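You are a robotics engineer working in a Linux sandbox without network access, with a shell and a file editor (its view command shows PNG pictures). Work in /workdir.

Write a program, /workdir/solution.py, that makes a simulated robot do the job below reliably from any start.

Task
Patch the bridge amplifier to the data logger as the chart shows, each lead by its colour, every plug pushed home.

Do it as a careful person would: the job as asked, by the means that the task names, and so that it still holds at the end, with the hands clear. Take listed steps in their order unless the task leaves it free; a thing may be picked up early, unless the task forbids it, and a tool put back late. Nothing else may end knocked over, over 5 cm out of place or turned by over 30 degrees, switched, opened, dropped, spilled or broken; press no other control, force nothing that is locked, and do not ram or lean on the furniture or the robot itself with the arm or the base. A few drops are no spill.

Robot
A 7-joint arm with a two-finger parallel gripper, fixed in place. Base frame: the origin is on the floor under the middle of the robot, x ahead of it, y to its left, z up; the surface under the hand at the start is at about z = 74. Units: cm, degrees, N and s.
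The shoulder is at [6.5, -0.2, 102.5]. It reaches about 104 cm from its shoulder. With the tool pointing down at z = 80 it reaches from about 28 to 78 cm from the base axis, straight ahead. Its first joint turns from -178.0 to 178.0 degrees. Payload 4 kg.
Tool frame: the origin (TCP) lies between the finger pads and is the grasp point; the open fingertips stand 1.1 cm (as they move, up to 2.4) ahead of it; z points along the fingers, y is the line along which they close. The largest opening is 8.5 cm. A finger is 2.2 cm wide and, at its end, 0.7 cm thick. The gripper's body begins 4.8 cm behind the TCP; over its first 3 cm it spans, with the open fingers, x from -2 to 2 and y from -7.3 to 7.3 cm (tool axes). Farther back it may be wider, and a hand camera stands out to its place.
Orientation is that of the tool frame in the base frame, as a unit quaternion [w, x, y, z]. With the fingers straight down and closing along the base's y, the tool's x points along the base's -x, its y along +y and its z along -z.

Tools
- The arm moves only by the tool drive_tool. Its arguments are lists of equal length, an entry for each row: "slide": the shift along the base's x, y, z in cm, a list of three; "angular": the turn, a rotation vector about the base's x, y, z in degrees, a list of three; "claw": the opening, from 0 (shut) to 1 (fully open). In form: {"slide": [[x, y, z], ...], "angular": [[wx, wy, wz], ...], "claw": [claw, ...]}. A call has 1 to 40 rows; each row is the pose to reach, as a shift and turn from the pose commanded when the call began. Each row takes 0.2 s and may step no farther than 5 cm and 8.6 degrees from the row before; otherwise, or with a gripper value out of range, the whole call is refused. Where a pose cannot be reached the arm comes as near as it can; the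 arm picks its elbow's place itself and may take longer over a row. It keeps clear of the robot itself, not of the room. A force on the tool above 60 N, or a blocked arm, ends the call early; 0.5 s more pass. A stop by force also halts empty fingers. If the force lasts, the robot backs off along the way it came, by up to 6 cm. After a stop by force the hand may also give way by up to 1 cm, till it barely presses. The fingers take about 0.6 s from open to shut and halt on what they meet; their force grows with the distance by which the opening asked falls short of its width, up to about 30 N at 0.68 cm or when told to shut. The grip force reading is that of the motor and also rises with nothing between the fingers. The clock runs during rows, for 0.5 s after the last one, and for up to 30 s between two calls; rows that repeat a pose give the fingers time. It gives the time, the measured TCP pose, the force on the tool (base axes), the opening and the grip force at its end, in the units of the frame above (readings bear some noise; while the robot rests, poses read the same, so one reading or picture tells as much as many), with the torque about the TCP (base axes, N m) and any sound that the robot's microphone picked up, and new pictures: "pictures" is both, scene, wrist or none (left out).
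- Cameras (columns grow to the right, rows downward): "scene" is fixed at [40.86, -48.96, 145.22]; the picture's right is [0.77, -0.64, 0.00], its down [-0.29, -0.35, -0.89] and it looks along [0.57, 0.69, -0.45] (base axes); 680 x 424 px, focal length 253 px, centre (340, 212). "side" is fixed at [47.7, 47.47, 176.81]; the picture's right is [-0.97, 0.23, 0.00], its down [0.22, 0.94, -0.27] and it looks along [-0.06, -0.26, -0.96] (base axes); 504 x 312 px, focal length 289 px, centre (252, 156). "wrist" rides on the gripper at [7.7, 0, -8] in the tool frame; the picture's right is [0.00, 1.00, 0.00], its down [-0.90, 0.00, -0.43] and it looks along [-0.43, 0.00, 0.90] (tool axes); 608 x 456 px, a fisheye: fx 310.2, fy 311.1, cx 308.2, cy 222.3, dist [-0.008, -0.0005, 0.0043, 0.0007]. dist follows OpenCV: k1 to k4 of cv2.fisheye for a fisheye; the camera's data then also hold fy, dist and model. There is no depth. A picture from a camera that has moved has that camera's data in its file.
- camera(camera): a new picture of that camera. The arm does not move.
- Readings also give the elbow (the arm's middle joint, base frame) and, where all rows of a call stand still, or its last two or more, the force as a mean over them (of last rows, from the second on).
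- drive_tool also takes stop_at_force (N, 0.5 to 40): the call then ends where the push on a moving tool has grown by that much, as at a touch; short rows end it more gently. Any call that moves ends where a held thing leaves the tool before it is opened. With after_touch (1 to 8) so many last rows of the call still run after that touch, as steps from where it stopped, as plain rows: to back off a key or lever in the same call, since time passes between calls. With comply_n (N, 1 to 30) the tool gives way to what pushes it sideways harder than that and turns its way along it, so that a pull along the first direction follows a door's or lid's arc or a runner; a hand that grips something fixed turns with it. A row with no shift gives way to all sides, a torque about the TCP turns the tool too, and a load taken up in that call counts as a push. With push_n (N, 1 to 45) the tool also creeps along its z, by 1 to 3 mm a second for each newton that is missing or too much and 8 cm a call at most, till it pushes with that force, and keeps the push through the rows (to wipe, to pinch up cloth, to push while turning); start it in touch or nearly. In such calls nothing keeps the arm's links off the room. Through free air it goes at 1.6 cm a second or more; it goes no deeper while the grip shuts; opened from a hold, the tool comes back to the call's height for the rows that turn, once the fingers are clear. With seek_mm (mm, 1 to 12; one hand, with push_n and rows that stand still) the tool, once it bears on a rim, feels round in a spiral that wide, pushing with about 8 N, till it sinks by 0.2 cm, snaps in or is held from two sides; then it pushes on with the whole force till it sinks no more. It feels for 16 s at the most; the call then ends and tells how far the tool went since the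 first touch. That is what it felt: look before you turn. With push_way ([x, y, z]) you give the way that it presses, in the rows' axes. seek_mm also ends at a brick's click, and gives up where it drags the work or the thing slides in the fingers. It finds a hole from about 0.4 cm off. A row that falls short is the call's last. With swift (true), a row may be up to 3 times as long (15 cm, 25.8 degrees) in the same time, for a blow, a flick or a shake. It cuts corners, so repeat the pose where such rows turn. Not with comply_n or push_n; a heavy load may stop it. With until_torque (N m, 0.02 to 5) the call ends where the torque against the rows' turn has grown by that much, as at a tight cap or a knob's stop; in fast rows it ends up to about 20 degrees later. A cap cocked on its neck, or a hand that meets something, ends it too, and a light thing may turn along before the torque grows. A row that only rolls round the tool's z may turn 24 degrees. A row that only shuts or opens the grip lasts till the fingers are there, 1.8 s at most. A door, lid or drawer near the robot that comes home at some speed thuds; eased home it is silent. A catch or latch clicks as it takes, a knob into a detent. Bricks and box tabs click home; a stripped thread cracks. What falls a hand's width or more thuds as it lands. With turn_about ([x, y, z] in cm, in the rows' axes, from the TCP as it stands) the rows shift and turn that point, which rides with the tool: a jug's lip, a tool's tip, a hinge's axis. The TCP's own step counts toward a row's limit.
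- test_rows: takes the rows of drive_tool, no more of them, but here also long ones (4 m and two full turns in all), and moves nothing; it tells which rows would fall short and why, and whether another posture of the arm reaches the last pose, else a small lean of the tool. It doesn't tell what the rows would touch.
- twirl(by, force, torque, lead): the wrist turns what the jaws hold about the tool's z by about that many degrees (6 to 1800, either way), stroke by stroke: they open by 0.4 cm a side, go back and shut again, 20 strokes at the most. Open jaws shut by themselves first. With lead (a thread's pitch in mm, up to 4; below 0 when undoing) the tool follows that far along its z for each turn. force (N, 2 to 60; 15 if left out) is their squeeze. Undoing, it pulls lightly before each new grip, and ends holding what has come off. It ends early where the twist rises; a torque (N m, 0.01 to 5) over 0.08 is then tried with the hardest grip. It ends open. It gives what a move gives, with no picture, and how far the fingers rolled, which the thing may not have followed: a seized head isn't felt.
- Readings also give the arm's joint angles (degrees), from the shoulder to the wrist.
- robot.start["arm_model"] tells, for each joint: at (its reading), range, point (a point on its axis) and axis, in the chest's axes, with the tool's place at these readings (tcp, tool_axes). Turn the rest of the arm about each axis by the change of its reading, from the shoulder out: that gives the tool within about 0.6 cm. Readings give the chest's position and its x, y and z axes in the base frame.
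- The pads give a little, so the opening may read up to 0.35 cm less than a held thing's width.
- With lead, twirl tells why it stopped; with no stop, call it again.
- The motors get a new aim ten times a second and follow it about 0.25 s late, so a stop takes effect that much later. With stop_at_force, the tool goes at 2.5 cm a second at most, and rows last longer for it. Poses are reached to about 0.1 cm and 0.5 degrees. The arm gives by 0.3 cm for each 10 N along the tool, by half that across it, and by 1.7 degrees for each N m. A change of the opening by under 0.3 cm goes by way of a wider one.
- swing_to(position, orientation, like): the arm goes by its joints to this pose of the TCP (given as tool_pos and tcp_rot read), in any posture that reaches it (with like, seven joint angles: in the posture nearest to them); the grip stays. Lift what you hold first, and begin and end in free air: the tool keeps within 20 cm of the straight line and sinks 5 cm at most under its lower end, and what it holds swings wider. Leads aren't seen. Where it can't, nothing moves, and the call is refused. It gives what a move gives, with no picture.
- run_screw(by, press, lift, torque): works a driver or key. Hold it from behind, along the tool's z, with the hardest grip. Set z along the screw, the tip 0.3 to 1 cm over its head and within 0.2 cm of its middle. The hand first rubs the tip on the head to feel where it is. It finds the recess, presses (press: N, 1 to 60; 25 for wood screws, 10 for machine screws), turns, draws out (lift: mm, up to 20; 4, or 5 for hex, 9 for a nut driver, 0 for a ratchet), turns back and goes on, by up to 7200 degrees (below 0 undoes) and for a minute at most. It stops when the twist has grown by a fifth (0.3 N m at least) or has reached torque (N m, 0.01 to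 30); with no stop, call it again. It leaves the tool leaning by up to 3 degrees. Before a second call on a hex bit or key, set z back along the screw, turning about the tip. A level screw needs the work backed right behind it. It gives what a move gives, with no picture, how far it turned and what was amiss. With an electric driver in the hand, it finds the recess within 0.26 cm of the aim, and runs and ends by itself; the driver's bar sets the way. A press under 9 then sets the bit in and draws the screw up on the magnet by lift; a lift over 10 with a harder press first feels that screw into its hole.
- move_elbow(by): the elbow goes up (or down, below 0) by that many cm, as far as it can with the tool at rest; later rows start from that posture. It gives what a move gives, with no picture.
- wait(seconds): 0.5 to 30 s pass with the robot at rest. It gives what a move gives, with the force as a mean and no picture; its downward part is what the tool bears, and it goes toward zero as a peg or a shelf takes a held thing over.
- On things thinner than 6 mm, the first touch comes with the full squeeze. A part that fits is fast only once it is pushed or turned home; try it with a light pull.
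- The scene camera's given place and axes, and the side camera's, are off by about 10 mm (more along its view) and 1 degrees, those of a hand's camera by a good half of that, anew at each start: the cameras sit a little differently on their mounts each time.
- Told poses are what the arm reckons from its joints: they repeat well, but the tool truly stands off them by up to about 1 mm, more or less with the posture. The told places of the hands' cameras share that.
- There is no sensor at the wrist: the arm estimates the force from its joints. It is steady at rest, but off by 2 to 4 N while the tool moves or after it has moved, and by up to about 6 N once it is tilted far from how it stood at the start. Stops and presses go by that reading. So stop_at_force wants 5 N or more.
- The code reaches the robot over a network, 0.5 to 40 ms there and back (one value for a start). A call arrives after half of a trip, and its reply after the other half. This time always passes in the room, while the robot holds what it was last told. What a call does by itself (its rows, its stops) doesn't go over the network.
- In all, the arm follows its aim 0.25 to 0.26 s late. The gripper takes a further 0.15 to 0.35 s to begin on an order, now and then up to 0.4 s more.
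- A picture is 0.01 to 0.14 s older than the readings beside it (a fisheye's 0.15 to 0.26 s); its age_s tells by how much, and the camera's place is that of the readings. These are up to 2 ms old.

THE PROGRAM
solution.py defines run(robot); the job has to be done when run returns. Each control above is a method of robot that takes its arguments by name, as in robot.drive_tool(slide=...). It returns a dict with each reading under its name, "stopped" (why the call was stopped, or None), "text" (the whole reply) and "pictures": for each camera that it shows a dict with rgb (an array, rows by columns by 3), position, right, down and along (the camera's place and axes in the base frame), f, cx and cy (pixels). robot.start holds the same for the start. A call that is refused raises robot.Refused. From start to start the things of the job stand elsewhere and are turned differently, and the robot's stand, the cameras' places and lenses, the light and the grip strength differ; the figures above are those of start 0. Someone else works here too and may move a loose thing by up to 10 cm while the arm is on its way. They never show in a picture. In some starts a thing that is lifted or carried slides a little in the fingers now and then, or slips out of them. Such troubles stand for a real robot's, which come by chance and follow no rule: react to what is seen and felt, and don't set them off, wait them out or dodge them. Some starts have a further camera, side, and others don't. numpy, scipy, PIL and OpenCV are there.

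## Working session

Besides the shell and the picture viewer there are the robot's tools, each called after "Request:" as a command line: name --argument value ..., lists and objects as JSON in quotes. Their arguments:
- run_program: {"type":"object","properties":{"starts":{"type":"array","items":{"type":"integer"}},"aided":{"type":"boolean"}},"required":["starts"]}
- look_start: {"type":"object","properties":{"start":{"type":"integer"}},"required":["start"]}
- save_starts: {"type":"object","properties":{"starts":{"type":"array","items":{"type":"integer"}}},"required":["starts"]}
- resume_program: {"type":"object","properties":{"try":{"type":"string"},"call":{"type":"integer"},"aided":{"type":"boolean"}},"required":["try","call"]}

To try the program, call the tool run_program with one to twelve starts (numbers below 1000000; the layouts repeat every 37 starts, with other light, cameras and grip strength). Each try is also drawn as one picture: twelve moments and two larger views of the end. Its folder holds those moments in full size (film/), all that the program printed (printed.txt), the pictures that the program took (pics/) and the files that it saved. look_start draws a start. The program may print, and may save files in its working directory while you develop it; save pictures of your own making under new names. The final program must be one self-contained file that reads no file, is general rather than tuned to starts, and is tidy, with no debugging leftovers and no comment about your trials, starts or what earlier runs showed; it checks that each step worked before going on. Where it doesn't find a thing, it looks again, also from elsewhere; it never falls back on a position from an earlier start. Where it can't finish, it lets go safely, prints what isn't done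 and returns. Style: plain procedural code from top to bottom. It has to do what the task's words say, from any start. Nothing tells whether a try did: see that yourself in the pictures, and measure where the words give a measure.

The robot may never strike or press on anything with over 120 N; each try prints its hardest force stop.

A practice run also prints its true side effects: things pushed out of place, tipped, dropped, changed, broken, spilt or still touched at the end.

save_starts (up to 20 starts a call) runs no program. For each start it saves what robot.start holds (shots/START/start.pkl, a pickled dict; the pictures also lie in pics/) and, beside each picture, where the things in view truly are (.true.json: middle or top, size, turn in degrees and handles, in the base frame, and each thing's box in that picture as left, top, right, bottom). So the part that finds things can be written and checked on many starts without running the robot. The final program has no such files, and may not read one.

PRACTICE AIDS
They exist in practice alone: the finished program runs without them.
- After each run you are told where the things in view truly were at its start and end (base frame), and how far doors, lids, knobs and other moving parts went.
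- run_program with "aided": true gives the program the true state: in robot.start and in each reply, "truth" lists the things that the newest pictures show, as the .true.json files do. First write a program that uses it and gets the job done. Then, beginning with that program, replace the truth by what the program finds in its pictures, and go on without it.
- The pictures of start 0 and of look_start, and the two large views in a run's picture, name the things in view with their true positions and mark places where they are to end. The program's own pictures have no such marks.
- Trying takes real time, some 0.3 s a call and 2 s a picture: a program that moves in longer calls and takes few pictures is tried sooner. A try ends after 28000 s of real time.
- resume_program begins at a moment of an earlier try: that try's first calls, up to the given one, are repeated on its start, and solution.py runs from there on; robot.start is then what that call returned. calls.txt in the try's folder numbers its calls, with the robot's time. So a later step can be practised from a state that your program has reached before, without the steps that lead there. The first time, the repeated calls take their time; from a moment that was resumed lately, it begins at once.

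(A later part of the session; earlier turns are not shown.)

```bash
cd /workdir && cat src/b_reading.py src/c_plug.py
```

```text
# ---------------------------------------------------------------- the chart

# The card behind the logger: a point on it, the way down it, and how far apart its rows are.
CARD, CARD_DOWN, LINE = np.array([22.05, 0.0, 24.0]), -heading(0, 70), 2.4
# The colour of each lead's bar, as a share of the card's white.
BAR_COLOURS = {"red": (0.85, 0.2, 0.2), "orange": (1.0, 0.5, 0.15), "yellow": (0.95, 0.85, 0.25), "green": (0.2, 0.62, 0.33),
               "blue": (0.2, 0.38, 0.8), "white": (1.0, 1.0, 1.0), "black": (0.15, 0.15, 0.15)}


def lettering(cam, middle, down, width, height, ink):
    """The writing in that window, cut to its own size and scaled for comparing; `ink` is 1 if light, -1 if dark."""
    window = sheet(middle, -Y, np.arange(-width / 2, width / 2, 0.04), down, np.arange(-height / 2, height / 2, 0.04))
    patch = cv2.GaussianBlur(ink * sample(cam, grey(cam), window, 0.0), (0, 0), 1.0)
    patch = (patch - np.percentile(patch, 30)) / (np.percentile(patch, 99) - np.percentile(patch, 30) + 1e-6)
    _, blobs, stats, _ = cv2.connectedComponentsWithStats(np.uint8(patch > 0.45))
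    letters = [k for k in np.flatnonzero(stats[:, cv2.CC_STAT_AREA] > 40) if k and k in blobs[len(blobs) // 2]]
    x, y, w, h = cv2.boundingRect(np.uint8(np.isin(blobs, letters) | (not letters)))
    patch = cv2.GaussianBlur(cv2.resize(patch[y:y + h, x:x + w], (48, 24), interpolation=cv2.INTER_AREA), (0, 0), 1.2).ravel()
    return (patch - patch.mean()) / (np.linalg.norm(patch - patch.mean()) + 1e-6)


def clear_pairing(match):
    """For each row of a table of matches its column; None unless they match well and no swap of two comes near."""
    pick = linear_sum_assignment(match, maximize=True)[1]
    loss = np.diag(match[:, pick])[:, None] - match[:, pick]
    return pick if np.diag(match[:, pick]).mean() > 0.7 and (loss + loss.T + np.eye(len(pick))).min() > 0.2 else None


def read_chart(cam, panels):
    """For each colour its two sockets, by matching the chart's writing to the panels'; None if in doubt."""
    cell, across, down = 0.08, np.arange(-17, 17, 0.08), np.arange(-12, 15, 0.08)
    card = sample(cam, cam["rgb"].astype(np.float32), sheet(CARD, -Y, across, CARD_DOWN, down), 0.0)
    v, u = np.mgrid[-3.6 * LINE:3.6 * LINE:cell, -11:11:cell]
    bars = (np.abs(u) < 9.7) & (np.abs(v) < 3.5 * LINE) & (np.abs((v + LINE / 2) % LINE - LINE / 2) < 0.9)
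    _, _, _, (j, i) = cv2.minMaxLoc(cv2.matchTemplate(card.min(2), np.float32(~bars), cv2.TM_CCOEFF_NORMED))
    lines = [CARD - (across[j] + 11) * Y + (down[i] + (k + 0.6) * LINE) * CARD_DOWN for k in range(7)]

    def tint(line, spots):
        points = sheet(line, Y, np.array(spots), CARD_DOWN, np.arange(-0.4, 0.5, 0.1))
        return np.median(sample(cam, cam["rgb"].astype(np.float32), points, 0.0), (0, 1)) + 1

    tints = np.array([tint(line, [-8, -7, -6, 6, 7, 8]) / tint(line, [-11.5, -11, -10.5, 10.3]) for line in lines])
    matches = [1 - np.linalg.norm(tints[:, None] - list(BAR_COLOURS.values()), axis=2)]
    for row, offset, width, ink in (("amplifier", 13.75, 7.0, -1), ("logger", -12.9, 4.0, 1)):
        written = [lettering(cam, line + offset * Y, CARD_DOWN, width, LINE, -1) for line in lines]
        labels = [lettering(panels, SOCKETS[row, k] + 2.2 * Z, -Z, PITCH, 2.2, ink) for k in range(7)]
        matches.append(np.inner(written, labels))
    picks = [clear_pairing(match) for match in matches]
    print("    match", [np.sort(match.max(1)).round(2)[:2] for match in matches])  #dev
    if any(pick is None for pick in picks):
        return None
    return {list(BAR_COLOURS)[colour]: (("amplifier", int(a)), ("logger", int(b))) for colour, a, b in zip(*picks)}


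# ---------------------------------------------------------------- seeing plugs

# Hue and its tolerance for each coloured lead.
HUES = {"red": (-8, 16), "orange": (20, 10), "yellow": (46, 13), "green": (140, 55), "blue": (215, 40)}
COLOURS = [*HUES, "white", "black"]

# A plug's pose is [x, y, z, yaw, rise] of its barrel's middle. From there to its side, its end and its pin's tip:
RADIUS, HALF, TIP = 0.7, 1.15, 2.65
# How far the barrel's middle stands from the panel when the plug is home.
HOME = 1.45
CELL = 0.2
# How much of a misfit counts on the one flank where a plug may touch its twin.
CROWDED = 0.5


def ramp(values, low, high):
    return np.clip((values - low) / (high - low), 0, 1)


def lightness(cam):
    """The logarithm of each pixel's brightness over that of the bench around it."""
    if "light" not in cam:
        level = cv2.GaussianBlur(grey(cam), (0, 0), 0.8)
        small = cv2.resize(level.astype(np.uint8), None, fx=0.25, fy=0.25)
        usual = np.median(small[:len(small) // 2])
        small[small < 0.55 * usual] = usual
        cam["light"] = np.log((level + 8) / (cv2.resize(cv2.medianBlur(small, 27), level.shape[::-1]) + np.float32(8)))
    return cam["light"]


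def disc(cam, size):
    """A round brush that is about `size` cm wide on the bench."""
    return cv2.getStructuringElement(cv2.MORPH_ELLIPSE, (int(size / 2 * cam["f"] / cam["place"][2]) * 2 + 1,) * 2)


def darkness(cam, rgb):
    """The logarithm of how much darker each pixel is than the bench close by, which may be in shade; a blue sheen is left out."""
    level = 0.5 * (rgb[..., 0] + rgb[..., :2].max(2))
    ground = cv2.resize(np.uint8(level.clip(0, 255)), None, fx=0.5, fy=0.5)
    ground = cv2.resize(cv2.medianBlur(ground, len(disc(cam, 5.0)) // 2 | 1), level.shape[::-1])
    return np.log((ground + np.float32(8)) / (level + 8))


def likeness(cam, colour):
    """How much each pixel looks like that lead, from 0 to 1."""
    if colour in cam:
        return cam[colour]
    rgb, light = cv2.GaussianBlur(cam["rgb"].astype(np.float32), (0, 0), 0.8) / state["white"], lightness(cam)
    if colour == "black":
        rgb, light = (cv2.morphologyEx(image, cv2.MORPH_OPEN, disc(cam, 0.9)) for image in (rgb, light))
    a, b = rgb @ np.float32([1, -0.5, -0.5]), rgb @ np.float32([0, 0.866, -0.866])
    saturation = np.hypot(a, b) / (rgb.mean(2) + 12)
    if colour == "white":
        ridge = light - cv2.GaussianBlur(light.clip(-0.4), (0, 0), 0.7 * cam["f"] / cam["place"][2])
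        like = np.minimum(ramp(ridge, -0.02, 0.07), ramp(light, -0.02, 0.2)) * ramp(saturation, 0.4, 0.25)
    elif colour == "black":
        like = np.minimum(ramp(darkness(cam, rgb), 0.22, 0.6), ramp(light, -0.15, -0.4))
        like *= ramp(saturation - 0.18 * (rgb.argmax(2) == 2), 0.5, 0.3)
    else:
        middle, width = HUES[colour]
        off = np.abs(wrap(np.degrees(np.arctan2(b, a)) - middle))
        like = ramp(saturation - 0.12 * (colour == "blue"), 0.15, 0.5) * ramp(off, width + 4, width - 2)
    cam[colour] = like.astype(np.float32)
    return cam[colour]


def strands(cam, colour):
    """Like `likeness`, but without the shadows and bright patches that pass for black and white."""
    if colour in HUES:
        return likeness(cam, colour)
    if (colour, "strands") not in cam:
        light = lightness(cam)
        if colour == "white":
            like = np.minimum(ramp(cv2.morphologyEx(light, cv2.MORPH_TOPHAT, disc(cam, 1.8)), 0.1, 0.25), likeness(cam, colour))
        else:
            like = np.minimum(ramp(cv2.morphologyEx(light, cv2.MORPH_BLACKHAT, disc(cam, 1.8)), 0.3, 0.55), ramp(light, -0.45, -0.75))
        coloured = cv2.dilate(np.max([likeness(cam, other) for other in HUES], 0), disc(cam, 0.5))
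        cam[colour, "strands"] = like * ramp(coloured, 0.6, 0.3)
    return cam[colour, "strands"]


def silhouette(colour, along, across, slant):
    """How far a plug's colour covers these spots, how much each counts, and which lie by its left and right flanks."""
    off = np.abs(across)
    bulge = np.sqrt(np.clip(RADIUS ** 2 - off ** 2, 0, None))
    barrel = np.minimum(RADIUS - off, np.minimum(HALF + slant * bulge - along, HALF + abs(slant) * bulge + along))
    tail = np.minimum(np.interp(along, [-2.2, -2.1, -HALF], [0.21, 0.28, 0.42]) - off, -along)
    depth = np.maximum(barrel, tail)
    weight = np.interp(depth, [-0.5, -0.3, 0.3, 0.5], [0, 1, 1, 0.5]) * (along > -4)
    nose = along > HALF + slant * bulge - 0.1
    if colour == "white":
        depth = np.where(nose, np.minimum(0.22 - off, TIP - along), depth)
        weight = np.where(nose, (along > HALF + 0.6 + abs(slant) * bulge) * ramp(depth, -0.5, -0.3), weight)
    elif colour != "black":
        weight = np.maximum(weight, nose * (off < 0.6) * (along < TIP))
    return ramp(depth, -0.12, 0.12), weight, [(depth < 0) & ~nose & (side * across > 0) for side in (1, -1)]


def misfit(cams, colour, pose, crowded=None):
    """Seen minus expected colour round a plug, scaled so that seeing nothing gives 1; a `crowded` flank counts less."""
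    along, across = np.arange(-3.95, 3.2, 0.1), np.arange(-1.15, 1.2, 0.1)
    axis, errors = heading(*pose[3:]), []
    for cam in cams:
        view = pose[:3] - cam["place"]
        side = np.cross(axis, view)
        cover, weight, flanks = silhouette(colour, along[:, None], across, axis @ view / np.linalg.norm(side))
        seen = sample(cam, likeness(cam, colour), sheet(pose[:3], side / np.linalg.norm(side), across, axis, along), 0.0)
        error = weight * (seen - cover) / np.linalg.norm(weight * cover)
        errors.append(error if crowded is None else error * np.where(flanks[crowded], CROWDED, 1))
    return np.ravel(errors) / np.sqrt(len(cams))


def nose_missing(cams, colour, pose):
    """From 0 to 1, how little there is of the sparkling metal that tells a plug from cables or shadows."""
    nose = sheet(pose[:3] + 0.2 * Z, heading(pose[3] + 90), np.arange(-0.4, 0.5, 0.1), heading(*pose[3:]), np.arange(1.0, 3.0, 0.1))
    patches = [sample(cam, lightness(cam), nose) for cam in cams]
    patches = [patch for patch in patches if not np.isnan(patch).any()] or [np.zeros((20, 9))]
    state["nose"] = max(patch.std(0).mean() for patch in patches), max(np.percentile(patch[4:15], 90) for patch in patches)  #dev
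    if colour == "black":
        return 0.5 * ramp(max(np.percentile(patch[4:15], 90) for patch in patches), 0.25, 0.0)
    return ramp(max(patch.std(0).mean() for patch in patches), 0.13, 0.02)


def fit_plug(cams, colour, pose, free):
    """Adjust the `free` parts of a pose to the pictures; the pose and its score (up to 1)."""
    pose = np.array(pose, float)
    steps = np.diag([0.06, 0.06, 0.06, 2.0, 2.0])[free]
    for _ in range(8):
        crowded = min((0, 1), key=lambda flank: np.sum(misfit(cams, colour, pose, flank) ** 2))
        slopes = np.array([misfit(cams, colour, pose + d, crowded) - misfit(cams, colour, pose - d, crowded) for d in steps]) / 2
        change = np.linalg.solve(slopes @ slopes.T + 1e-4 * np.eye(len(free)), -slopes @ misfit(cams, colour, pose, crowded))
        pose += change.clip(-4, 4) @ steps
        if np.abs(change).max() < 0.1:
            break
    return pose, 1 - np.sum(misfit(cams, colour, pose, crowded) ** 2) - 0.4 * nose_missing(cams, colour, pose)


def hidden(cam, points, level=RADIUS):
    """Which points are out of the picture, behind the fingers, or in line with the instruments."""
    uv = project(cam, points)
    out = (np.hypot(uv[..., 0] - cam["cx"], uv[..., 1] - cam["cy"]) > 0.85 * cam["f"]) | (uv[..., 1] < 6)
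    out |= uv[..., 1] > cam["fingers"] + 2 + 0.45 * np.clip(np.abs(uv[..., 0] - cam["cx"]) - 70, 0, None)
    edges = [(back - 0.5, up + TOP) for back, up in ROWS.values()] + [(-0.8, height) for height in (RADIUS, 2.7, 4.7)]
    for front, height in edges if level < 3 else edges[1:2]:
        crossing = on_level(cam, points, height)
        out |= (crossing[..., 0] > front) & (np.abs(crossing[..., 1]) < HALF_WIDTH + 0.8)
    return out


def on_level(cam, points, level):
    """Where the lines of sight through these points are at that height."""
    rays = points - cam["place"]
    return cam["place"] + rays * (level - cam["place"][2]) / rays[..., 2:]


def seat(socket):
    """The pose of a plug that is home in this socket."""
    return np.r_[SOCKETS[socket] - HOME * X, 0.0, 0.0]


def anchors(colour):
    """The sockets that hold that lead's plugs."""
    return [socket for socket, held in state["filled"].items() if held == colour]


def plan_view(level):
    """A grid of points over the bench at that height."""
    return sheet(level * Z, X, np.arange(-36, 12, CELL), Y, np.arange(-42, 42, CELL))


def spot_plugs(cam, colour, level):
    """The loose plugs of that colour in a picture, taken to lie at that height, as (score, pose)."""
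    points = plan_view(level)
    like = sample(cam, likeness(cam, colour), points, 0.0)
    y, x = np.mgrid[-21:22, -21:22] * CELL
    fits = []
    for yaw in range(0, 360, 15):
        c, s, _ = heading(yaw)
        cover, weight, flanks = silhouette(colour, c * x + s * y, c * y - s * x, 0.0)
        pattern = weight ** 2 * (2 * cover - 1) / np.sum((weight * cover) ** 2)
        fits.append(np.maximum(*(cv2.filter2D(like, -1, pattern * np.where(flank, CROWDED ** 2, 1)) for flank in flanks)))
    best, yaws = np.max(fits, 0) * ~hidden(cam, points, level), 15 * np.argmax(fits, 0)
    found = []
    while len(found) < 14 and best.max() > 0.45:
        i, j = np.unravel_index(best.argmax(), best.shape)
        found.append((best[i, j], np.r_[points[i, j], yaws[i, j], 0]))
        cv2.circle(best, (int(j), int(i)), 6, 0, -1)
    return found


def place_plug(cams, cam, colour, pose):
    """Fit a plug that `cam` shows to all the pictures, lying flat unless it is clearly raised; pose and score."""
    pose = max((fit_plug([cam], colour, pose + [0, 0, 0, turn, 0], [0, 1, 3]) for turn in (0, 180)), key=lambda fit: fit[1])[0]
    cams = [other for other in cams if other is cam or not hidden(other, pose[None, None, :3], pose[2])]
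    if len(cams) == 1:
        return fit_plug(cams, colour, pose, [0, 1, 3])
    poses = [np.r_[on_level(cam, pose[:3], level), pose[3:]] for level in np.arange(RADIUS, 12, 0.5)]
    flat = fit_plug(cams, colour, poses[0], [0, 1, 3])
    free = fit_plug(cams, colour, min(poses, key=lambda p: np.sum(misfit(cams, colour, p) ** 2)), [0, 1, 2, 3, 4])
    state["raw"] = (free[0][[2, 4]].round(2), round(flat[1], 2), round(free[1], 2))  #dev
    return free if free[0][2] > RADIUS + 0.2 and free[1] > flat[1] + 0.02 else flat


def plausible(pose, colour):
    """Whether a loose plug of that colour can be there: not at a seated one, in an instrument or at a place searched in vain."""
    taken = [seat(socket) for socket in state["filled"]] + [ghost for held, ghost in state["ghosts"] if held == colour]
    taken += [seat(socket) - [back, 0, 0.1 * back, 0, 0] for socket in anchors(colour) for back in (1.5, 3, 4.5)]
    inside = abs(pose[1]) < HALF_WIDTH + 0.5 and any(pose[0] > back - 0.5 and pose[2] < up + TOP for back, up in ROWS.values())
    return not inside and pose[0] > EDGE + (colour not in HUES) and all(np.linalg.norm((pose - other)[:3]) > 1.2 for other in taken)


def overlapping(pose, other):
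    """Whether two plugs would share the same room."""
    spines = [plug[:3] + np.outer([-1.1, -0.4, 0.4, 1.1], heading(*plug[3:])) for plug in (pose, other)]
    return apart(pose, other) < 1.1 or np.linalg.norm(spines[0][:, None] - spines[1], axis=2).min() < 0.8


def loose_plugs(cams, colour, level=RADIUS):
    """The plugs of that colour that are in no socket, the surest first."""
    seated = [seat(socket) for socket in state["filled"]]
    count = 2 - len(anchors(colour))
    hints = [(score, pose, cam) for cam in cams for score, pose in spot_plugs(cam, colour, level)]
    found = []
    for hint, pose, cam in sorted(hints, key=lambda hint: -hint[0]):
        if sum(score > hint for _, score in found) >= count:
            break
        if any(apart(pose, on_level(cam, other[:3], level)) < 1.2 and abs(wrap(pose[3] - other[3])) < 40 for other in seated):
            continue
        if any(apart(pose, on_level(cam, other[:3], level)) < 1.0 for other, _ in found):
            continue
        pose, score = place_plug(cams, cam, colour, pose)
        pose[3] = wrap(pose[3])
        score -= 0.1 * (abs(pose[1]) > 31) + 0.15 * (abs(pose[1]) > 35) + 0.1 * (pose[0] > 7)
        score -= 0.2 * all(hidden(other, pose[None, None, :3], pose[2]) for other in cams)
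        if score > max([0.55] + [rival for other, rival in found if overlapping(pose, other)]) and plausible(pose, colour):
            found = [fit for fit in found if not overlapping(pose, fit[0])] + [(pose, score)]
            print("    seen", colour, round(score, 2), pose.round(2), *state["raw"])  #dev
    return [pose for pose, _ in sorted(found, key=lambda fit: -fit[1])][:count]


def cable_behind(cams, colour, pose):
    """Poses along a lying plug's cable, every 0.5 cm from its tail on, as far as an arc fits the pictures."""
    lengths = np.arange(0, 12.1, 0.5)
    kinks, bends = np.reshape(np.meshgrid(np.arange(-24, 25, 3), np.arange(-16, 17, 0.5)), (2, -1, 1))
    yaws = pose[3] + kinks + bends * lengths
    arcs = pose[:3] - 1.5 * heading(pose[3]) - 0.5 * np.cumsum(np.moveaxis(heading(yaws, 0 * yaws), 0, 2), 1)
    arcs[..., 2] = np.interp(lengths, [0, 5], [pose[2], 0.3])
    shown = [np.max([strands(cam, other) * (1 if other == colour else 0.35) for other in COLOURS], 0) for cam in cams]
    seen = np.sort([sample(cam, like, arcs, 0.0) for cam, like in zip(cams, shown)], 0)[-2]
    gains = np.cumsum(seen - 0.4, 1) - 0.02 * np.abs(kinks) - 0.03 * np.abs(bends)
    best, end = np.unravel_index(gains.argmax(), gains.shape)
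    return np.c_[arcs[best], yaws[best], 0 * lengths][:end + 1]
```

```bash
cd /workdir && cat src/d_room.py src/e_hand.py
```

```text
# ---------------------------------------------------------------- room for the hand

# The hand's outline at these heights over the fingertips: its reach beyond the opening, and fore and aft.
HAND_HEIGHTS = [0.0, 1.0, 3.6, 4.3, 7.0, 9.5, 11.0]
HAND_WIDTHS = [0.8, 1.2, 1.5, 3.3, 4.6, 5.4, 5.4]
HAND_DEPTHS = [1.1, 1.1, 1.1, 2.0, 2.0, 2.2, 3.9]
# Patched leads stand in loops over the apron: x beyond the first figure, y within the second.
APRON = (-13.0, 18.0)
# Plugs are laid in a lane between the apron and the bench's edge.
LANE = -15.5
# A lead's length, and the farthest that its two plugs are taken apart.
LEAD, SPAN = 38.0, 25.0


def colour_maps(cams, colours):
    """For each colour, where on the bench the nearest picture shows that lead."""
    points = plan_view(0.3)
    ranges = np.array([np.linalg.norm(points - cam["place"], axis=2) + 1e3 * hidden(cam, points) for cam in cams])
    shown = (ranges.min(0) < 1e3) & (np.abs(points[..., 1]) < 31.5) & (points[..., 0] > EDGE + 0.5)
    return [shown * np.choose(ranges.argmin(0), [sample(cam, strands(cam, colour), points, 0.0) for cam in cams])
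            for colour in colours]


def straight_run(like, reaches):
    """How well a lead shows at all of these distances along some line through each point."""
    best = 0 * like
    for yaw in range(0, 180, 10):
        probe = np.zeros((25, 25), np.uint8)
        probe[tuple(12 + np.round(np.outer(heading(yaw)[:2], reaches) / CELL).astype(int))] = 1
        best = np.maximum(best, cv2.erode(like, probe, borderValue=0))
    return best


def covering(cams, colours):
    """How clearly another lead lies across each, from 0 to 1: it has a gap through which the other runs on."""
    maps = colour_maps(cams, colours)
    narrow, wide = np.array([0.6, 1.1, 1.6]), np.array([1.1, 1.6, 2.1])
    gaps = [np.maximum(straight_run(like, [*narrow, *-narrow]), straight_run(like, [*wide, *-wide])) - like for like in maps]
    runs = [straight_run(like, np.arange(-1.2, 1.3, 0.3)) for like in maps]
    under = np.array([[np.minimum(gap, run).max() for run in runs] for gap in gaps])
    return dict(zip(colours, ramp((under - under.T).max(1), 0.1, 0.3)))


def in_apron(points, margin=0.0):
    return (points[..., 0] > APRON[0] - margin) & (np.abs(points[..., 1]) < APRON[1] + margin)


def in_loop(colour, place, margin=5.5):
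    """Whether a place is under the loop in which that lead stands once it is patched, or that near beside it."""
    ends = [SOCKETS[socket][1] for socket in state["chart"][colour]]
    return place[0] > APRON[0] + 1 and min(ends) - margin < place[1] < max(ends) + margin


def under_others(colour, place, margin=5.5):
    """Whether a place is under a patched lead of another colour."""
    return any(in_loop(other, place, margin) for other in COLOURS if other != colour and anchors(other))


def free_side(socket):
    """Which way along y one gets clear of a patched lead that hangs over that socket; 0 if none does."""
    above = state["filled"].get(("logger", socket[1])) if socket[0] == "amplifier" else None
    return np.sign(state["chart"][above][0][1] - socket[1]) if above else 0


def drawn_back(pose):
    """Where a plug comes to lie if it is drawn along its own line to the lane."""
    return [LANE, pose[1] + (LANE - pose[0]) * np.tan(np.radians(np.clip(pose[3], -25, 25)))]


def clear_spot(colour, twins, wish):
    """A place near `wish`, between the apron and the bench's edge, where a plug lies clear and crosses no twin."""
    points = plan_view(0.3)
    clutter = np.max(colour_maps(state["survey"], set(COLOURS) - {colour}), 0) > 0.5
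    room = cv2.distanceTransform(np.uint8(~clutter), cv2.DIST_L2, 5) * CELL
    room = cv2.erode(room, np.ones((1, int(5 / CELL)), np.uint8))
    cost = np.linalg.norm((points - lifted(wish, 0.3)) * [1.5, 1, 1], axis=2) - 4.5 * np.minimum(room, 2.4)
    cost += 100 * (in_apron(points, 2.0) | (points[..., 0] > -4) | (np.abs(points[..., 1]) > 30))
    cost += 100 * (points[..., 0] < (-21 if anchors(colour) else -17.5))
    for socket in anchors(colour):
        cost += 100 * (np.linalg.norm(points - seat(socket)[:3], axis=2) > SPAN)
    for twin in twins:
        side = np.sign(wish[1] - twin[1])
        cost += 5 * np.clip(max(side * twin[1] + 4, side * wish[1] - 2.5) - side * points[..., 1], 0, None)
    return points.reshape(-1, 3)[cost.argmin()]


def beside(pose, points):
    """How far the points are ahead of, left of and over a plug."""
    return np.moveaxis((points - pose[:3]) @ np.transpose([heading(pose[3]), heading(pose[3] + 90), Z]), -1, 0)


def cables_near(cams, pose, cable):
    """Points round a plug and its cable that other plugs and cables fill, one for each 0.25 cm cube."""
    flat = sheet(lifted(pose, 0), heading(pose[3]), np.arange(-16, 8, 0.25), heading(pose[3] + 90), np.arange(-9, 9, 0.25)).reshape(-1, 3)
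    points = flat + np.arange(0.2, 13, 0.25)[:, None, None] * Z
    blind = np.array([hidden(cam, points) for cam in cams])
    seen = np.array([[sample(cam, strands(cam, c), points, 0.0) for cam in cams] for c in COLOURS]) * ~blind > 0.5
    low = (seen.sum(1) >= 2).any(0) & (seen.any(0) | blind).all(0) & (points[..., 2] < 1.9)
    tops = np.array([max([0] + [SOCKETS[socket][2] + 3 for socket in anchors(c)]) for c in COLOURS])
    high = ((seen.sum(1) >= 2) & (seen | blind).all(1) & (points[..., 2] < tops[:, None, None])).any(0)
    plugs = np.zeros_like(low)
    for other in sum(state["plugs"].values(), []):
        if 1.1 < apart(other, pose) < 10:
            along, across, up = beside(other, points)
            plugs |= (np.hypot(across, up) < RADIUS) & (along > -HALF) & (along < TIP)
    along, across, up = beside(pose, points)
    itself = (np.abs(across) < 0.95) & (along > -2.2) & (along < TIP + 0.5)
    for spot in cable:
        itself |= np.linalg.norm((points - spot[:3])[..., :2], axis=2) < 0.7
    return np.r_[points[(low | high) & ~(itself & (up < 2.2))], points[plugs]]


def in_the_way(cables, place, angles, opening):
    """How much cable (cubic cm) the hand meets on its way down; what it only brushes aside counts less."""
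    back, across, ahead = hand(*angles).inv().apply(cables - place).T
    height = FINGERTIP - ahead
    inside = (height > -0.3) & (np.abs(back) < np.interp(height, HAND_HEIGHTS, HAND_DEPTHS) + 0.1)
    beyond = np.abs(across) - opening / 2
    trodden = inside & (beyond < 0.9) & (np.abs(back) < 1.3)
    brushed = inside & (beyond < np.interp(height, HAND_HEIGHTS, HAND_WIDTHS))
    return (trodden.sum() + 0.15 * brushed.sum()) * 0.25 ** 3


def collides(place, angles, opening):
    """Whether the hand or its camera, coming down to this pose, meets an instrument or a seated plug."""
    height, back, across = np.reshape(np.meshgrid(np.arange(0, 11.1, 0.4), (-1, 0, 1), np.linspace(-1, 1, 13)), (3, -1))
    body = np.c_[back * np.interp(height, HAND_HEIGHTS, HAND_DEPTHS),
                 across * (opening / 2 + np.interp(height, HAND_HEIGHTS, HAND_WIDTHS)), FINGERTIP - height]
    camera = [[back, across, -6.0] for back in (4, 6, 8, 10) for across in (-2, -1, 0, 1, 2)]
    x, y, z = (place + hand(*angles).apply(np.r_[body, camera])).T
    boxes = [(back, 30, 0, HALF_WIDTH, up + TOP) for back, up in ROWS.values()]
    boxes += [(at[0] - HOME - 2.3, at[0], at[1], RADIUS, at[2] + RADIUS) for at in map(SOCKETS.get, state["filled"])]
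    return any(np.any((x > front - 0.25) & (x < rear) & (np.abs(y - middle) < half + 0.25) & (z < top + 0.25))
               for front, rear, middle, half, top in boxes)


# ---------------------------------------------------------------- handling plugs

# Heights of the TCP: over a gripped plug's axis, to carry a plug over the patched leads, and to look.
GRIP_HEIGHT, CARRY, HIGH = 1.9, 16.5, 19.0
# A plug is held this far behind its barrel's middle, which keeps the fingers off the panel.
BEHIND = 0.3

# Ways to take a plug: where along it the fingers come down and how far open, where they slide to and shut,
# and what that costs.
GRIPS = [(-0.2, 2.8, -0.2, 0.0), (-0.2, 2.1, -0.2, 0.03), (0.5, 2.1, -0.2, 0.12), (-0.8, 2.1, -0.6, 0.1),
         (-1.6, 2.1, -0.2, 0.2), (1.5, 2.1, -0.2, 0.25), (-2.8, 1.2, -0.2, 0.3), (2.8, 1.0, -0.2, 0.4),
         (-4.0, 1.5, -0.2, 0.45), (4.2, 0.0, -0.2, 0.6)]
# What it costs to take the cable instead and drag the plug clear first.
DRAG_COST = 1.3
# A grip that costs more than this would pull at other leads, and is left until other ways have failed.
RISKY = 2.1


def rise(robot):
    """Draw the hand straight up out of the cables."""
    place = state["place"]
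    if place[2] < HIGH - 1:
        drive(robot, leg(place + 2 * Z, step=1.0), leg(lifted(place, max(HIGH, place[2] + 2)), step=2.5))


def view(robot, x, y, height):
    """A picture with the camera about over (x, y)."""
    rise(robot)
    place = np.array([x + 7.7, y, height])
    lean = lean_for((place, 0))
    return look(robot, leg(place + 8 * np.sin(np.radians(lean)) * X, [0, lean, 0], 2.8))


def locate(robot, colour, pose):
    """Look at a plug from three sides; the pictures and its pose, which is None if it has gone."""
    x, side = min(pose[0] - 2, -9), 1 if state["place"][1] > pose[1] else -1
    cams = [view(robot, x + dx, pose[1] + dy, HIGH) for dx, dy in ((0, 9 * side), (-7, 0), (0, -9 * side))]
    state["plugs"][colour] = loose_plugs(cams, colour, pose[2])
    near = [p for p in state["plugs"][colour] if apart(p, pose) < 4]
    return cams, min(near, key=lambda p: apart(p, pose), default=None)


def wrist_middle():
    """The hand's yaw at which the last joint is in the middle of its range."""
    return state["angles"][0] - state["reply"]["joint angles"][6]


def failed_ways(pose):
    return [way for place, way in state["failed"] if np.linalg.norm(place - pose[:3]) < 1.5]


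def make_grip(pose, yaw, lean, first=-0.2, opening=2.8, last=-0.2):
    """Poses for taking a plug; "level" is the lean at which it will then lie level in the hand."""
    tilt = np.clip(pose[4], -15, 15)
    angles = np.array([yaw, lean + max(tilt, 0), 0])
    entry, place = (pose[:3] + along * heading(pose[3], tilt) - GRIP_HEIGHT * hand(*angles).apply(Z) for along in (first, last))
    return dict(entry=entry, place=place, angles=angles, opening=opening, wide=2.1, behind=0.1 - last,
                level=angles[1] - tilt, reversed=abs(wrap(yaw - pose[3])) > 90)


def choose_grip(cams, colour, pose, goal):
    """The way to take a plug or its cable that meets the fewest others, avoiding ways that failed on it before."""
    cable = cable_behind(cams, colour, pose)
    cables = cables_near(cams, pose, cable)
    ways = [(pose, first, *rest, first) for first, *rest in GRIPS]
    ways += [(np.r_[lifted(spot, max(spot[2], 0.6)), spot[3:]], 0, 1.8, 0, DRAG_COST + 0.01 * k, -2 - 0.5 * k)
             for k, spot in enumerate(cable[:-2]) if k in range(4, 25, 3) and spot[0] > EDGE + 1.5]
    middle, choices = wrist_middle(), []
    for skew, skew_cost in ((0, 0), (-12, 0.1), (12, 0.1), (-24, 0.3), (24, 0.3), (180, 2.0)):
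        for spot, first, opening, last, cost, along in ways:
            yaw = middle + wrap(spot[3] + skew - middle)
            lean = lean_for((spot[:3] + GRIP_HEIGHT * Z, yaw), (lifted(goal, CARRY), 0))
            slack = 1.8 * abs(np.tan(np.radians(skew)))
            grip = make_grip(spot, yaw, lean, first, opening and opening + slack, last)
            entry, place, angles = grip["entry"], grip["place"], grip["angles"]
            grip["wide"] = max(opening, 2.1) + slack
            if abs(yaw - middle) > 155 or collides(entry, angles, grip["wide"]) or collides(place, angles, grip["wide"]):
                continue
            cost += skew_cost + in_the_way(cables, entry, angles, grip["opening"]) + 0.25 * in_the_way(cables, place, angles, grip["wide"])
            cost += 1.5 * under_others(colour, spot, 2.5)
            cost += sum(0.8 * (abs(along - a) < 1.1) + 0.3 * (skew == s) for a, s in failed_ways(pose))
            choices.append(dict(grip, cost=cost, way=(along, skew), by_cable=spot is not pose))
    print("    grips", len(cable), [(c["way"], round(c["opening"], 1), round(c["cost"], 2)) for c in sorted(choices, key=lambda c: c["cost"])[:3]])  #dev
    return min(choices, key=lambda choice: choice["cost"], default=None)


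def holding():
    return state["reply"]["grip_width"] > 0.15


def holding_barrel():
    return abs(state["reply"]["grip_width"] - 2 * RADIUS) < 0.08


def let_go(robot):
    drive(robot, leg(opening=2.1, stay=2))
    rise(robot)


def held_frame(grip):
    """The point between the pads that lies on the held plug's axis, and the plug's own axes."""
    place, angles = tool_pose(state["reply"])
    return place + GRIP_HEIGHT * hand(*angles).apply(Z), hand(*angles) * hand(0, grip["level"]).inv()


def measure_hold(cam, grip):
    """Find how far behind its middle the barrel is held, from the edges that show between the fingers."""
    def rim(along, radius, angles):
        return np.array([[along, radius * np.sin(a), radius * np.cos(a)] for a in np.radians(angles)])

    def slope(image, points):
        return sample(cam, image, middles[:, None] + points @ turns.transpose(0, 2, 1), 0.0).mean(1)

    level = cv2.GaussianBlur(np.log(cam["rgb"] + np.float32(12)), (0, 0), 0.8)
    down, right = (cv2.Sobel(level, -1, *order, scale=1 / 8) for order in ((0, 1), (1, 0)))
    ahead, aside, dip = np.reshape(np.meshgrid(np.arange(-1.6, 1.81, 0.05), np.arange(-0.2, 0.21, 0.1), range(-8, 9, 4)), (3, -1))
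    pads, axes = held_frame(grip)
    middles = pads + axes.apply(np.c_[ahead, aside, 0 * dip])
    turns = (axes * Rotation.from_rotvec(np.outer(dip, Y), degrees=True)).as_matrix()
    arc, tail = np.linspace(-55, 55, 9), np.linspace([-2.05, 0.3, 0], [-1.55, 0.37, 0], 5)
    edges = [(0.5, slope(down, rim(1.75, 0.62, 0.8 * arc))), (1.0, slope(down, rim(HALF, RADIUS, arc))),
             (1.0, slope(down, rim(-HALF, RADIUS, arc))), (0.7, slope(down, rim(-HALF, RADIUS, np.r_[115:146:10, 215:246:10]))),
             (1.0, slope(down, rim(-2.15, 0.27, 1.8 * arc))), (1.5, (slope(right, tail) - slope(right, tail * [1, -1, 1])) / 4)]
    scores = sum(weight * (1 - 0.06 / (np.linalg.norm(edge, axis=1) + 0.06)) for weight, edge in edges)
    scores -= 0.01 * np.abs(dip) + 0.1 * np.abs(ahead - BEHIND)
    best = ahead[scores.argmax()]
    print("    note a%.2f%s" % (best, "" if scores.max() - scores[np.abs(ahead - best) > 0.45].max() > 0.2 else "?"))  #dev
    if scores.max() - scores[np.abs(ahead - best) > 0.45].max() > 0.2:
        grip["behind"] = best


def held_well(cam, colour, grip):
    """Whether the fingers hold just this lead's barrel, cable towards the camera, so that it can go home."""
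    if grip["reversed"] or not holding_barrel():
        print("    held 0", state["reply"]["grip_width"])  #dev
        return False
    measure_hold(cam, grip)
    pads, axes = held_frame(grip)
    lit = np.arange(-2.7, 0.6 if colour in HUES else -1.2, 0.1) + grip["behind"]
    strip = sheet(pads, axes.apply(Y), np.arange(-0.3, 0.31, 0.1), axes.apply(X), lit)
    cover = np.mean(sample(cam, likeness(cam, colour), strip, 0.0).max(1) > 0.4)
    foreign = max(sample(cam, likeness(cam, other), strip, 0.0).mean() for other in HUES if other != colour)
    print("    held", round(cover, 2), state["reply"]["grip_width"], round(foreign, 2))  #dev
    return cover > (0.5 if colour == "white" else 0.75) and foreign < 0.38 and -0.2 < grip["behind"] < 1.15


def come_down(robot, grip, aside):
    """Lower the open fingers to the plug, at first `aside` of it, nudging away what they land on; whether they got there."""
    entry, angles, opening = grip["entry"], grip["angles"], grip["opening"]
    if settle(robot, leg(lifted(entry + aside * Y, max(CARRY, entry[2] + 5)), angles, opening))["stopped"]:
        return False
    if drive(robot, leg(entry + aside * Y + 2.5 * Z, angles, step=1.5), leg(entry + 2.5 * Z, step=1.0))["stopped"]:
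        return False
    drive(robot, leg(entry, step=0.6, stay=1), stop_at_force=10)
    if 0.3 < state["place"][2] - entry[2] < 1.6 and not collides(entry, angles, opening + 1.6):
        print("    note nudge%.1f" % state["place"][2])  #dev
        drive(robot, leg(opening=opening + 1.6, stay=3), leg(lifted(entry, state["place"][2] + 0.2), angles), leg(opening=opening, stay=3))
        drive(robot, leg(entry, step=0.6, stay=1), stop_at_force=10)
    return state["place"][2] < entry[2] + 0.3


def take(robot, grip, aside=0.0):
    """Come down, slide to the plug and shut, again if the barrel sits off the pads; whether something is held."""
    place, angles = grip["place"], grip["angles"]
    if not come_down(robot, grip, aside):
        print("    note blocked%.1f" % state["place"][2])  #dev
        return False
    for attempt in range(3):
        if apart(state["place"], place) > 0.1:
            drive(robot, leg(opening=grip["wide"], stay=2), leg(place, step=0.6, stay=1))
        reply = drive(robot, leg(opening=0.0, stay=3), pictures="wrist")
        if grip["reversed"] or not holding_barrel() or "wrist" not in reply["pictures"] or attempt == 2:
            break
        measure_hold(camera_of(reply), grip)
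        place = place + (grip["behind"] - BEHIND) * heading(angles[0])
        if -0.05 < grip["behind"] < 0.9 or collides(place, angles, 2.1):
            break
        grip["behind"] = BEHIND
    if not holding():
        print("    note empty")  #dev
        drive(robot, leg(opening=2.1, stay=2))
    return state["opening"] == 0


def carry(robot, colour, to, angles):
    """Take the held plug up, round the front of the patched leads and over `to`; whether it is still held."""
    start, height = state["place"], CARRY
    front, y = min(start[0], -7) if in_apron(start) else APRON[0] - 3, start[1]
    for anchor in map(seat, anchors(colour)):
        height = min(CARRY, anchor[2] + GRIP_HEIGHT + np.sqrt(max(SPAN ** 2 - apart(anchor, start) ** 2, 4)))
        y = np.clip(y, anchor[1] - 15, anchor[1] + 15)
    stops = [(lifted(start, max(height, start[2] + 1)), state["angles"]), ([front, y, CARRY], state["angles"]),
             ([front, to[1], CARRY], angles), (lifted(to, CARRY), angles)]
    for attempt in range(2):
        if not drive(robot, *[leg(*stop, step=2.0) for stop in stops])["stopped"] or not holding():
            break
        stops = [(lifted(state["place"], CARRY), state["angles"]), stops[-1]]
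    return holding() and apart(state["place"], to) < 1


def lay_down(robot, colour, grip, twins, wish):
    """Put the held plug down at a clear spot near `wish`, pointing at the instruments as far as the grip allows.

    A loose lead that has been lifted tends to lever itself over the edge, so that one goes well onto the bench.
    """
    start = state["place"]
    high = start[2] > 5 or under_others(colour, start, 3.5)
    if high and not anchors(colour):
        twins, wish = [], [-6, 23 if wish[1] > 0 else -23]
    yaw = 90 * np.sign(state["angles"][0]) if grip["reversed"] else np.clip(state["angles"][0], -20, 20)
    angles = np.array([yaw, grip["angles"][1], 0])
    spot = lifted(clear_spot(colour, twins, wish), RADIUS) - grip["behind"] * heading(yaw) - GRIP_HEIGHT * hand(*angles).apply(Z)
    if high:
        carry(robot, colour, spot, angles)
    else:
        crossing = any(under_others(colour, place) for place in np.linspace(start, spot, 10))
        corner = [min(spot[0], LANE), start[1]] if crossing else start
        drive(robot, *[leg(lifted(place, spot[2] + 2.5), step=1.2) for place in (start, corner)], leg(spot + 2.5 * Z, angles, step=1.5))
    if holding() and apart(state["place"], spot) < 1:
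        drive(robot, leg(spot + 2.5 * Z, step=2.0))
        drive(robot, leg(spot + 0.1 * Z, step=0.6), stop_at_force=8)
    let_go(robot)


def drag_out(robot, colour, pose, twins, wish):
    """Draw a plug by its held cable to a clear spot near `wish`; if its lead's other end is seated, swing it out to the side."""
    start, turn, extra = state["place"], 0, 0
    for anchor in map(seat, anchors(colour)):
        side = np.sign(start[1] - anchor[1])
        wish, turn, extra = [LANE, anchor[1] + 18 * side], wrap(80 * side - pose[3]), 2 * side * apart(start, pose)
    to = clear_spot(colour, twins, wish) + Rotation.from_euler("z", turn, degrees=True).apply(start - pose[:3])
    to = lifted([max(to[0], EDGE + 5), to[1]], start[2])
    back = np.array([np.clip(to[0], start[0] - 5, start[0]), *start[1:]])
    angles = np.array([np.clip(state["angles"][0] + turn + extra, wrist_middle() - 150, wrist_middle() + 150), *state["angles"][1:]])
    lift = Z * (0.4 if state["filled"] and in_apron(pose, -1.0) else 2.2)
    reply = drive(robot, leg(start + lift, step=0.5), leg(back + lift, step=0.5), leg(to + lift, angles, step=0.5),
                  leg(to + 0.3 * Z, step=0.5), stop_at_force=8)
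    print("    note drag", to.round(0), bool(reply["stopped"]))  #dev
    let_go(robot)


def push_home(robot, touch, angles):
    """Feel for the hole round `touch`, where the pin would just meet the panel; whether the plug snapped in."""
    for left, up in ((0, 0.05), (0, 0.3), (0, -0.2), (0, 0.55), (0, -0.45), (0.3, 0.05), (-0.3, 0.05)):
        aim = touch + left * Y + up * Z
        settle(robot, leg(aim - 0.7 * X, angles, step=1.0))
        state["heard"].discard("snap")
        reply = drive(robot, leg(aim - 0.4 * X), leg(aim + 2.0 * X, step=0.3), stop_at_force=17)
        depth = (state["place"] - touch)[0]
        print("    push", left, up, "depth %.2f" % depth, reply.get("heard"))  #dev
        if "snap" not in state["heard"] and reply["stopped"] and depth > 0.4 and holding():
            reply = drive(robot, leg(touch + depth * X, angles, stay=1), leg(touch + 2.0 * X, step=0.3), stop_at_force=24)
            print("    push again depth %.2f" % (state["place"] - touch)[0], reply.get("heard"))  #dev
        if "snap" in state["heard"]:
            return True
        settle(robot, leg(lifted(aim, state["place"][2]) - 0.9 * X, step=0.7))
        if not holding_barrel() or not reply["stopped"] or depth > 0.45:
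            break
    return False


def plug_in(robot, colour, grip, socket):
    """Carry the held plug to its socket, push it home and let go; whether it snapped in.

    It comes down beside the socket where a cable hangs over it, or got in the way of the last push.
    """
    angles = np.array([0, grip["level"], 0])
    mouth = SOCKETS[socket] - TIP * X - GRIP_HEIGHT * hand(*angles).apply(Z)
    side = free_side(socket)
    for attempt, aside in enumerate(2.3 * np.array([side, -side or 1, side or -1])):
        ready = mouth - (grip["behind"] + 1.4) * X
        if attempt:
            drive(robot, leg(ready, step=1.0), leg(lifted(ready, CARRY), step=1.5), leg(lifted(ready + aside * Y, CARRY)))
        elif not carry(robot, colour, ready + aside * Y, angles):
            return False
        cam = look(robot, leg(ready + aside * Y + 2 * Z, angles, step=1.5), leg(ready + 2 * Z, step=1.0), leg(ready, step=1.0))
        if not held_well(cam, colour, grip) or np.linalg.norm(state["place"] - ready) > 0.5:
            return False
        if push_home(robot, mouth - (grip["behind"] - 0.1) * X, angles):
            state["filled"][socket] = colour
            let_go(robot)
            return True
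        if not holding_barrel():
            break
    return False


def give_up_plug(robot, colour, grip, twins, pose):
    """Lay a plug that did not go in where it is easier to take."""
    if holding():
        lay_down(robot, colour, grip, twins, [pose[0] if abs(pose[1]) > 20 else LANE, pose[1]])
    else:
        let_go(robot)


def move_plug(robot, colour, pose, socket=None, wish=None):
    """Put a loose plug into a socket, or else lay it near `wish`; whether that worked."""
    twins = [other for other in state["plugs"][colour] if other is not pose]
    close, seen = locate(robot, colour, pose)
    if seen is None:
        state["ghosts"].append((colour, pose))
        print("    note gone")  #dev
        return False
    grip = choose_grip(close, colour, seen, SOCKETS[socket] - 3 * X if socket else wish)
    if grip is None or grip["cost"] > RISKY + 0.15 * state["setbacks"][colour]:
        state["failed"] += 3 * [(seen[:3], (np.inf, None))]
        print("    note refused")  #dev
        return False
    state["failed"].append((seen[:3], grip["way"]))
    if not take(robot, grip):
        rise(robot)
        return False
    if grip["by_cable"]:
        drag_out(robot, colour, seen, twins, wish or drawn_back(seen))
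        return socket is None
    if socket is None:
        lay_down(robot, colour, grip, twins, wish)
    elif not (held_well(look(robot, leg(state["place"] + 1.5 * Z, step=0.7)), colour, grip) and plug_in(robot, colour, grip, socket)):
        give_up_plug(robot, colour, grip, twins, seen)
        return False
    state["failed"].pop()
    return True


def tow(robot, colour, socket):
    """Lift a lead clear by its unplugged end and let its other end down beside the apron, each time somewhere else."""
    state["tows"] += 1
    y, angles = SOCKETS[socket][1], state["angles"]
    sides = [clear_spot(colour, [], [LANE, np.clip(y + side, -27, 27)]) for side in (17, -17)]
    sides.sort(key=lambda side: -min(abs(side[1] - y), 13) - 0.2 * abs(side[1]))
    spot = sides[state["tows"] % 3 == 0 and abs(sides[1][1] - y) > 12] + 2.5 * (state["tows"] % 2 == 0) * X
    clear = state["place"] + [0, 3.5 * free_side(socket), 2]
    print("    note tow", spot.round(0))  #dev
    drive(robot, *[leg(place, step=2.0) for place in (state["place"] + 2 * Z, clear, lifted(clear, CARRY), [LANE, clear[1], CARRY + 4])],
          leg([LANE, clear[1], LEAD + 4], angles + [0, 35, 0], step=2.0), leg(lifted(spot, LEAD + 4), step=1.5, stay=8),
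          leg(lifted(spot, LEAD - 4), step=1.0), leg([-8, clear[1], CARRY + 2], angles, step=1.5))


def replug(robot, colour, socket, towing=False):
    """Pull a plug and push it home anew; with `towing`, first draw the lead's other end out to a clear spot by it."""
    pose = seat(socket)
    grip = make_grip(pose, 0, lean_for((pose[:3] + GRIP_HEIGHT * Z, 0)))
    rise(robot)
    del state["filled"][socket]
    if not take(robot, grip, 3.5 * free_side(socket)) or not holding_barrel():
        state["filled"][socket] = colour
        state["heard"].add("pop")
        let_go(robot)
        return
    drive(robot, leg(state["place"] - 2.5 * X, step=0.3))
    state["heard"].discard("pop")
    if towing and holding():
        tow(robot, colour, socket)
    if not holding() or not plug_in(robot, colour, grip, socket):
        give_up_plug(robot, colour, grip, [], pose)
```

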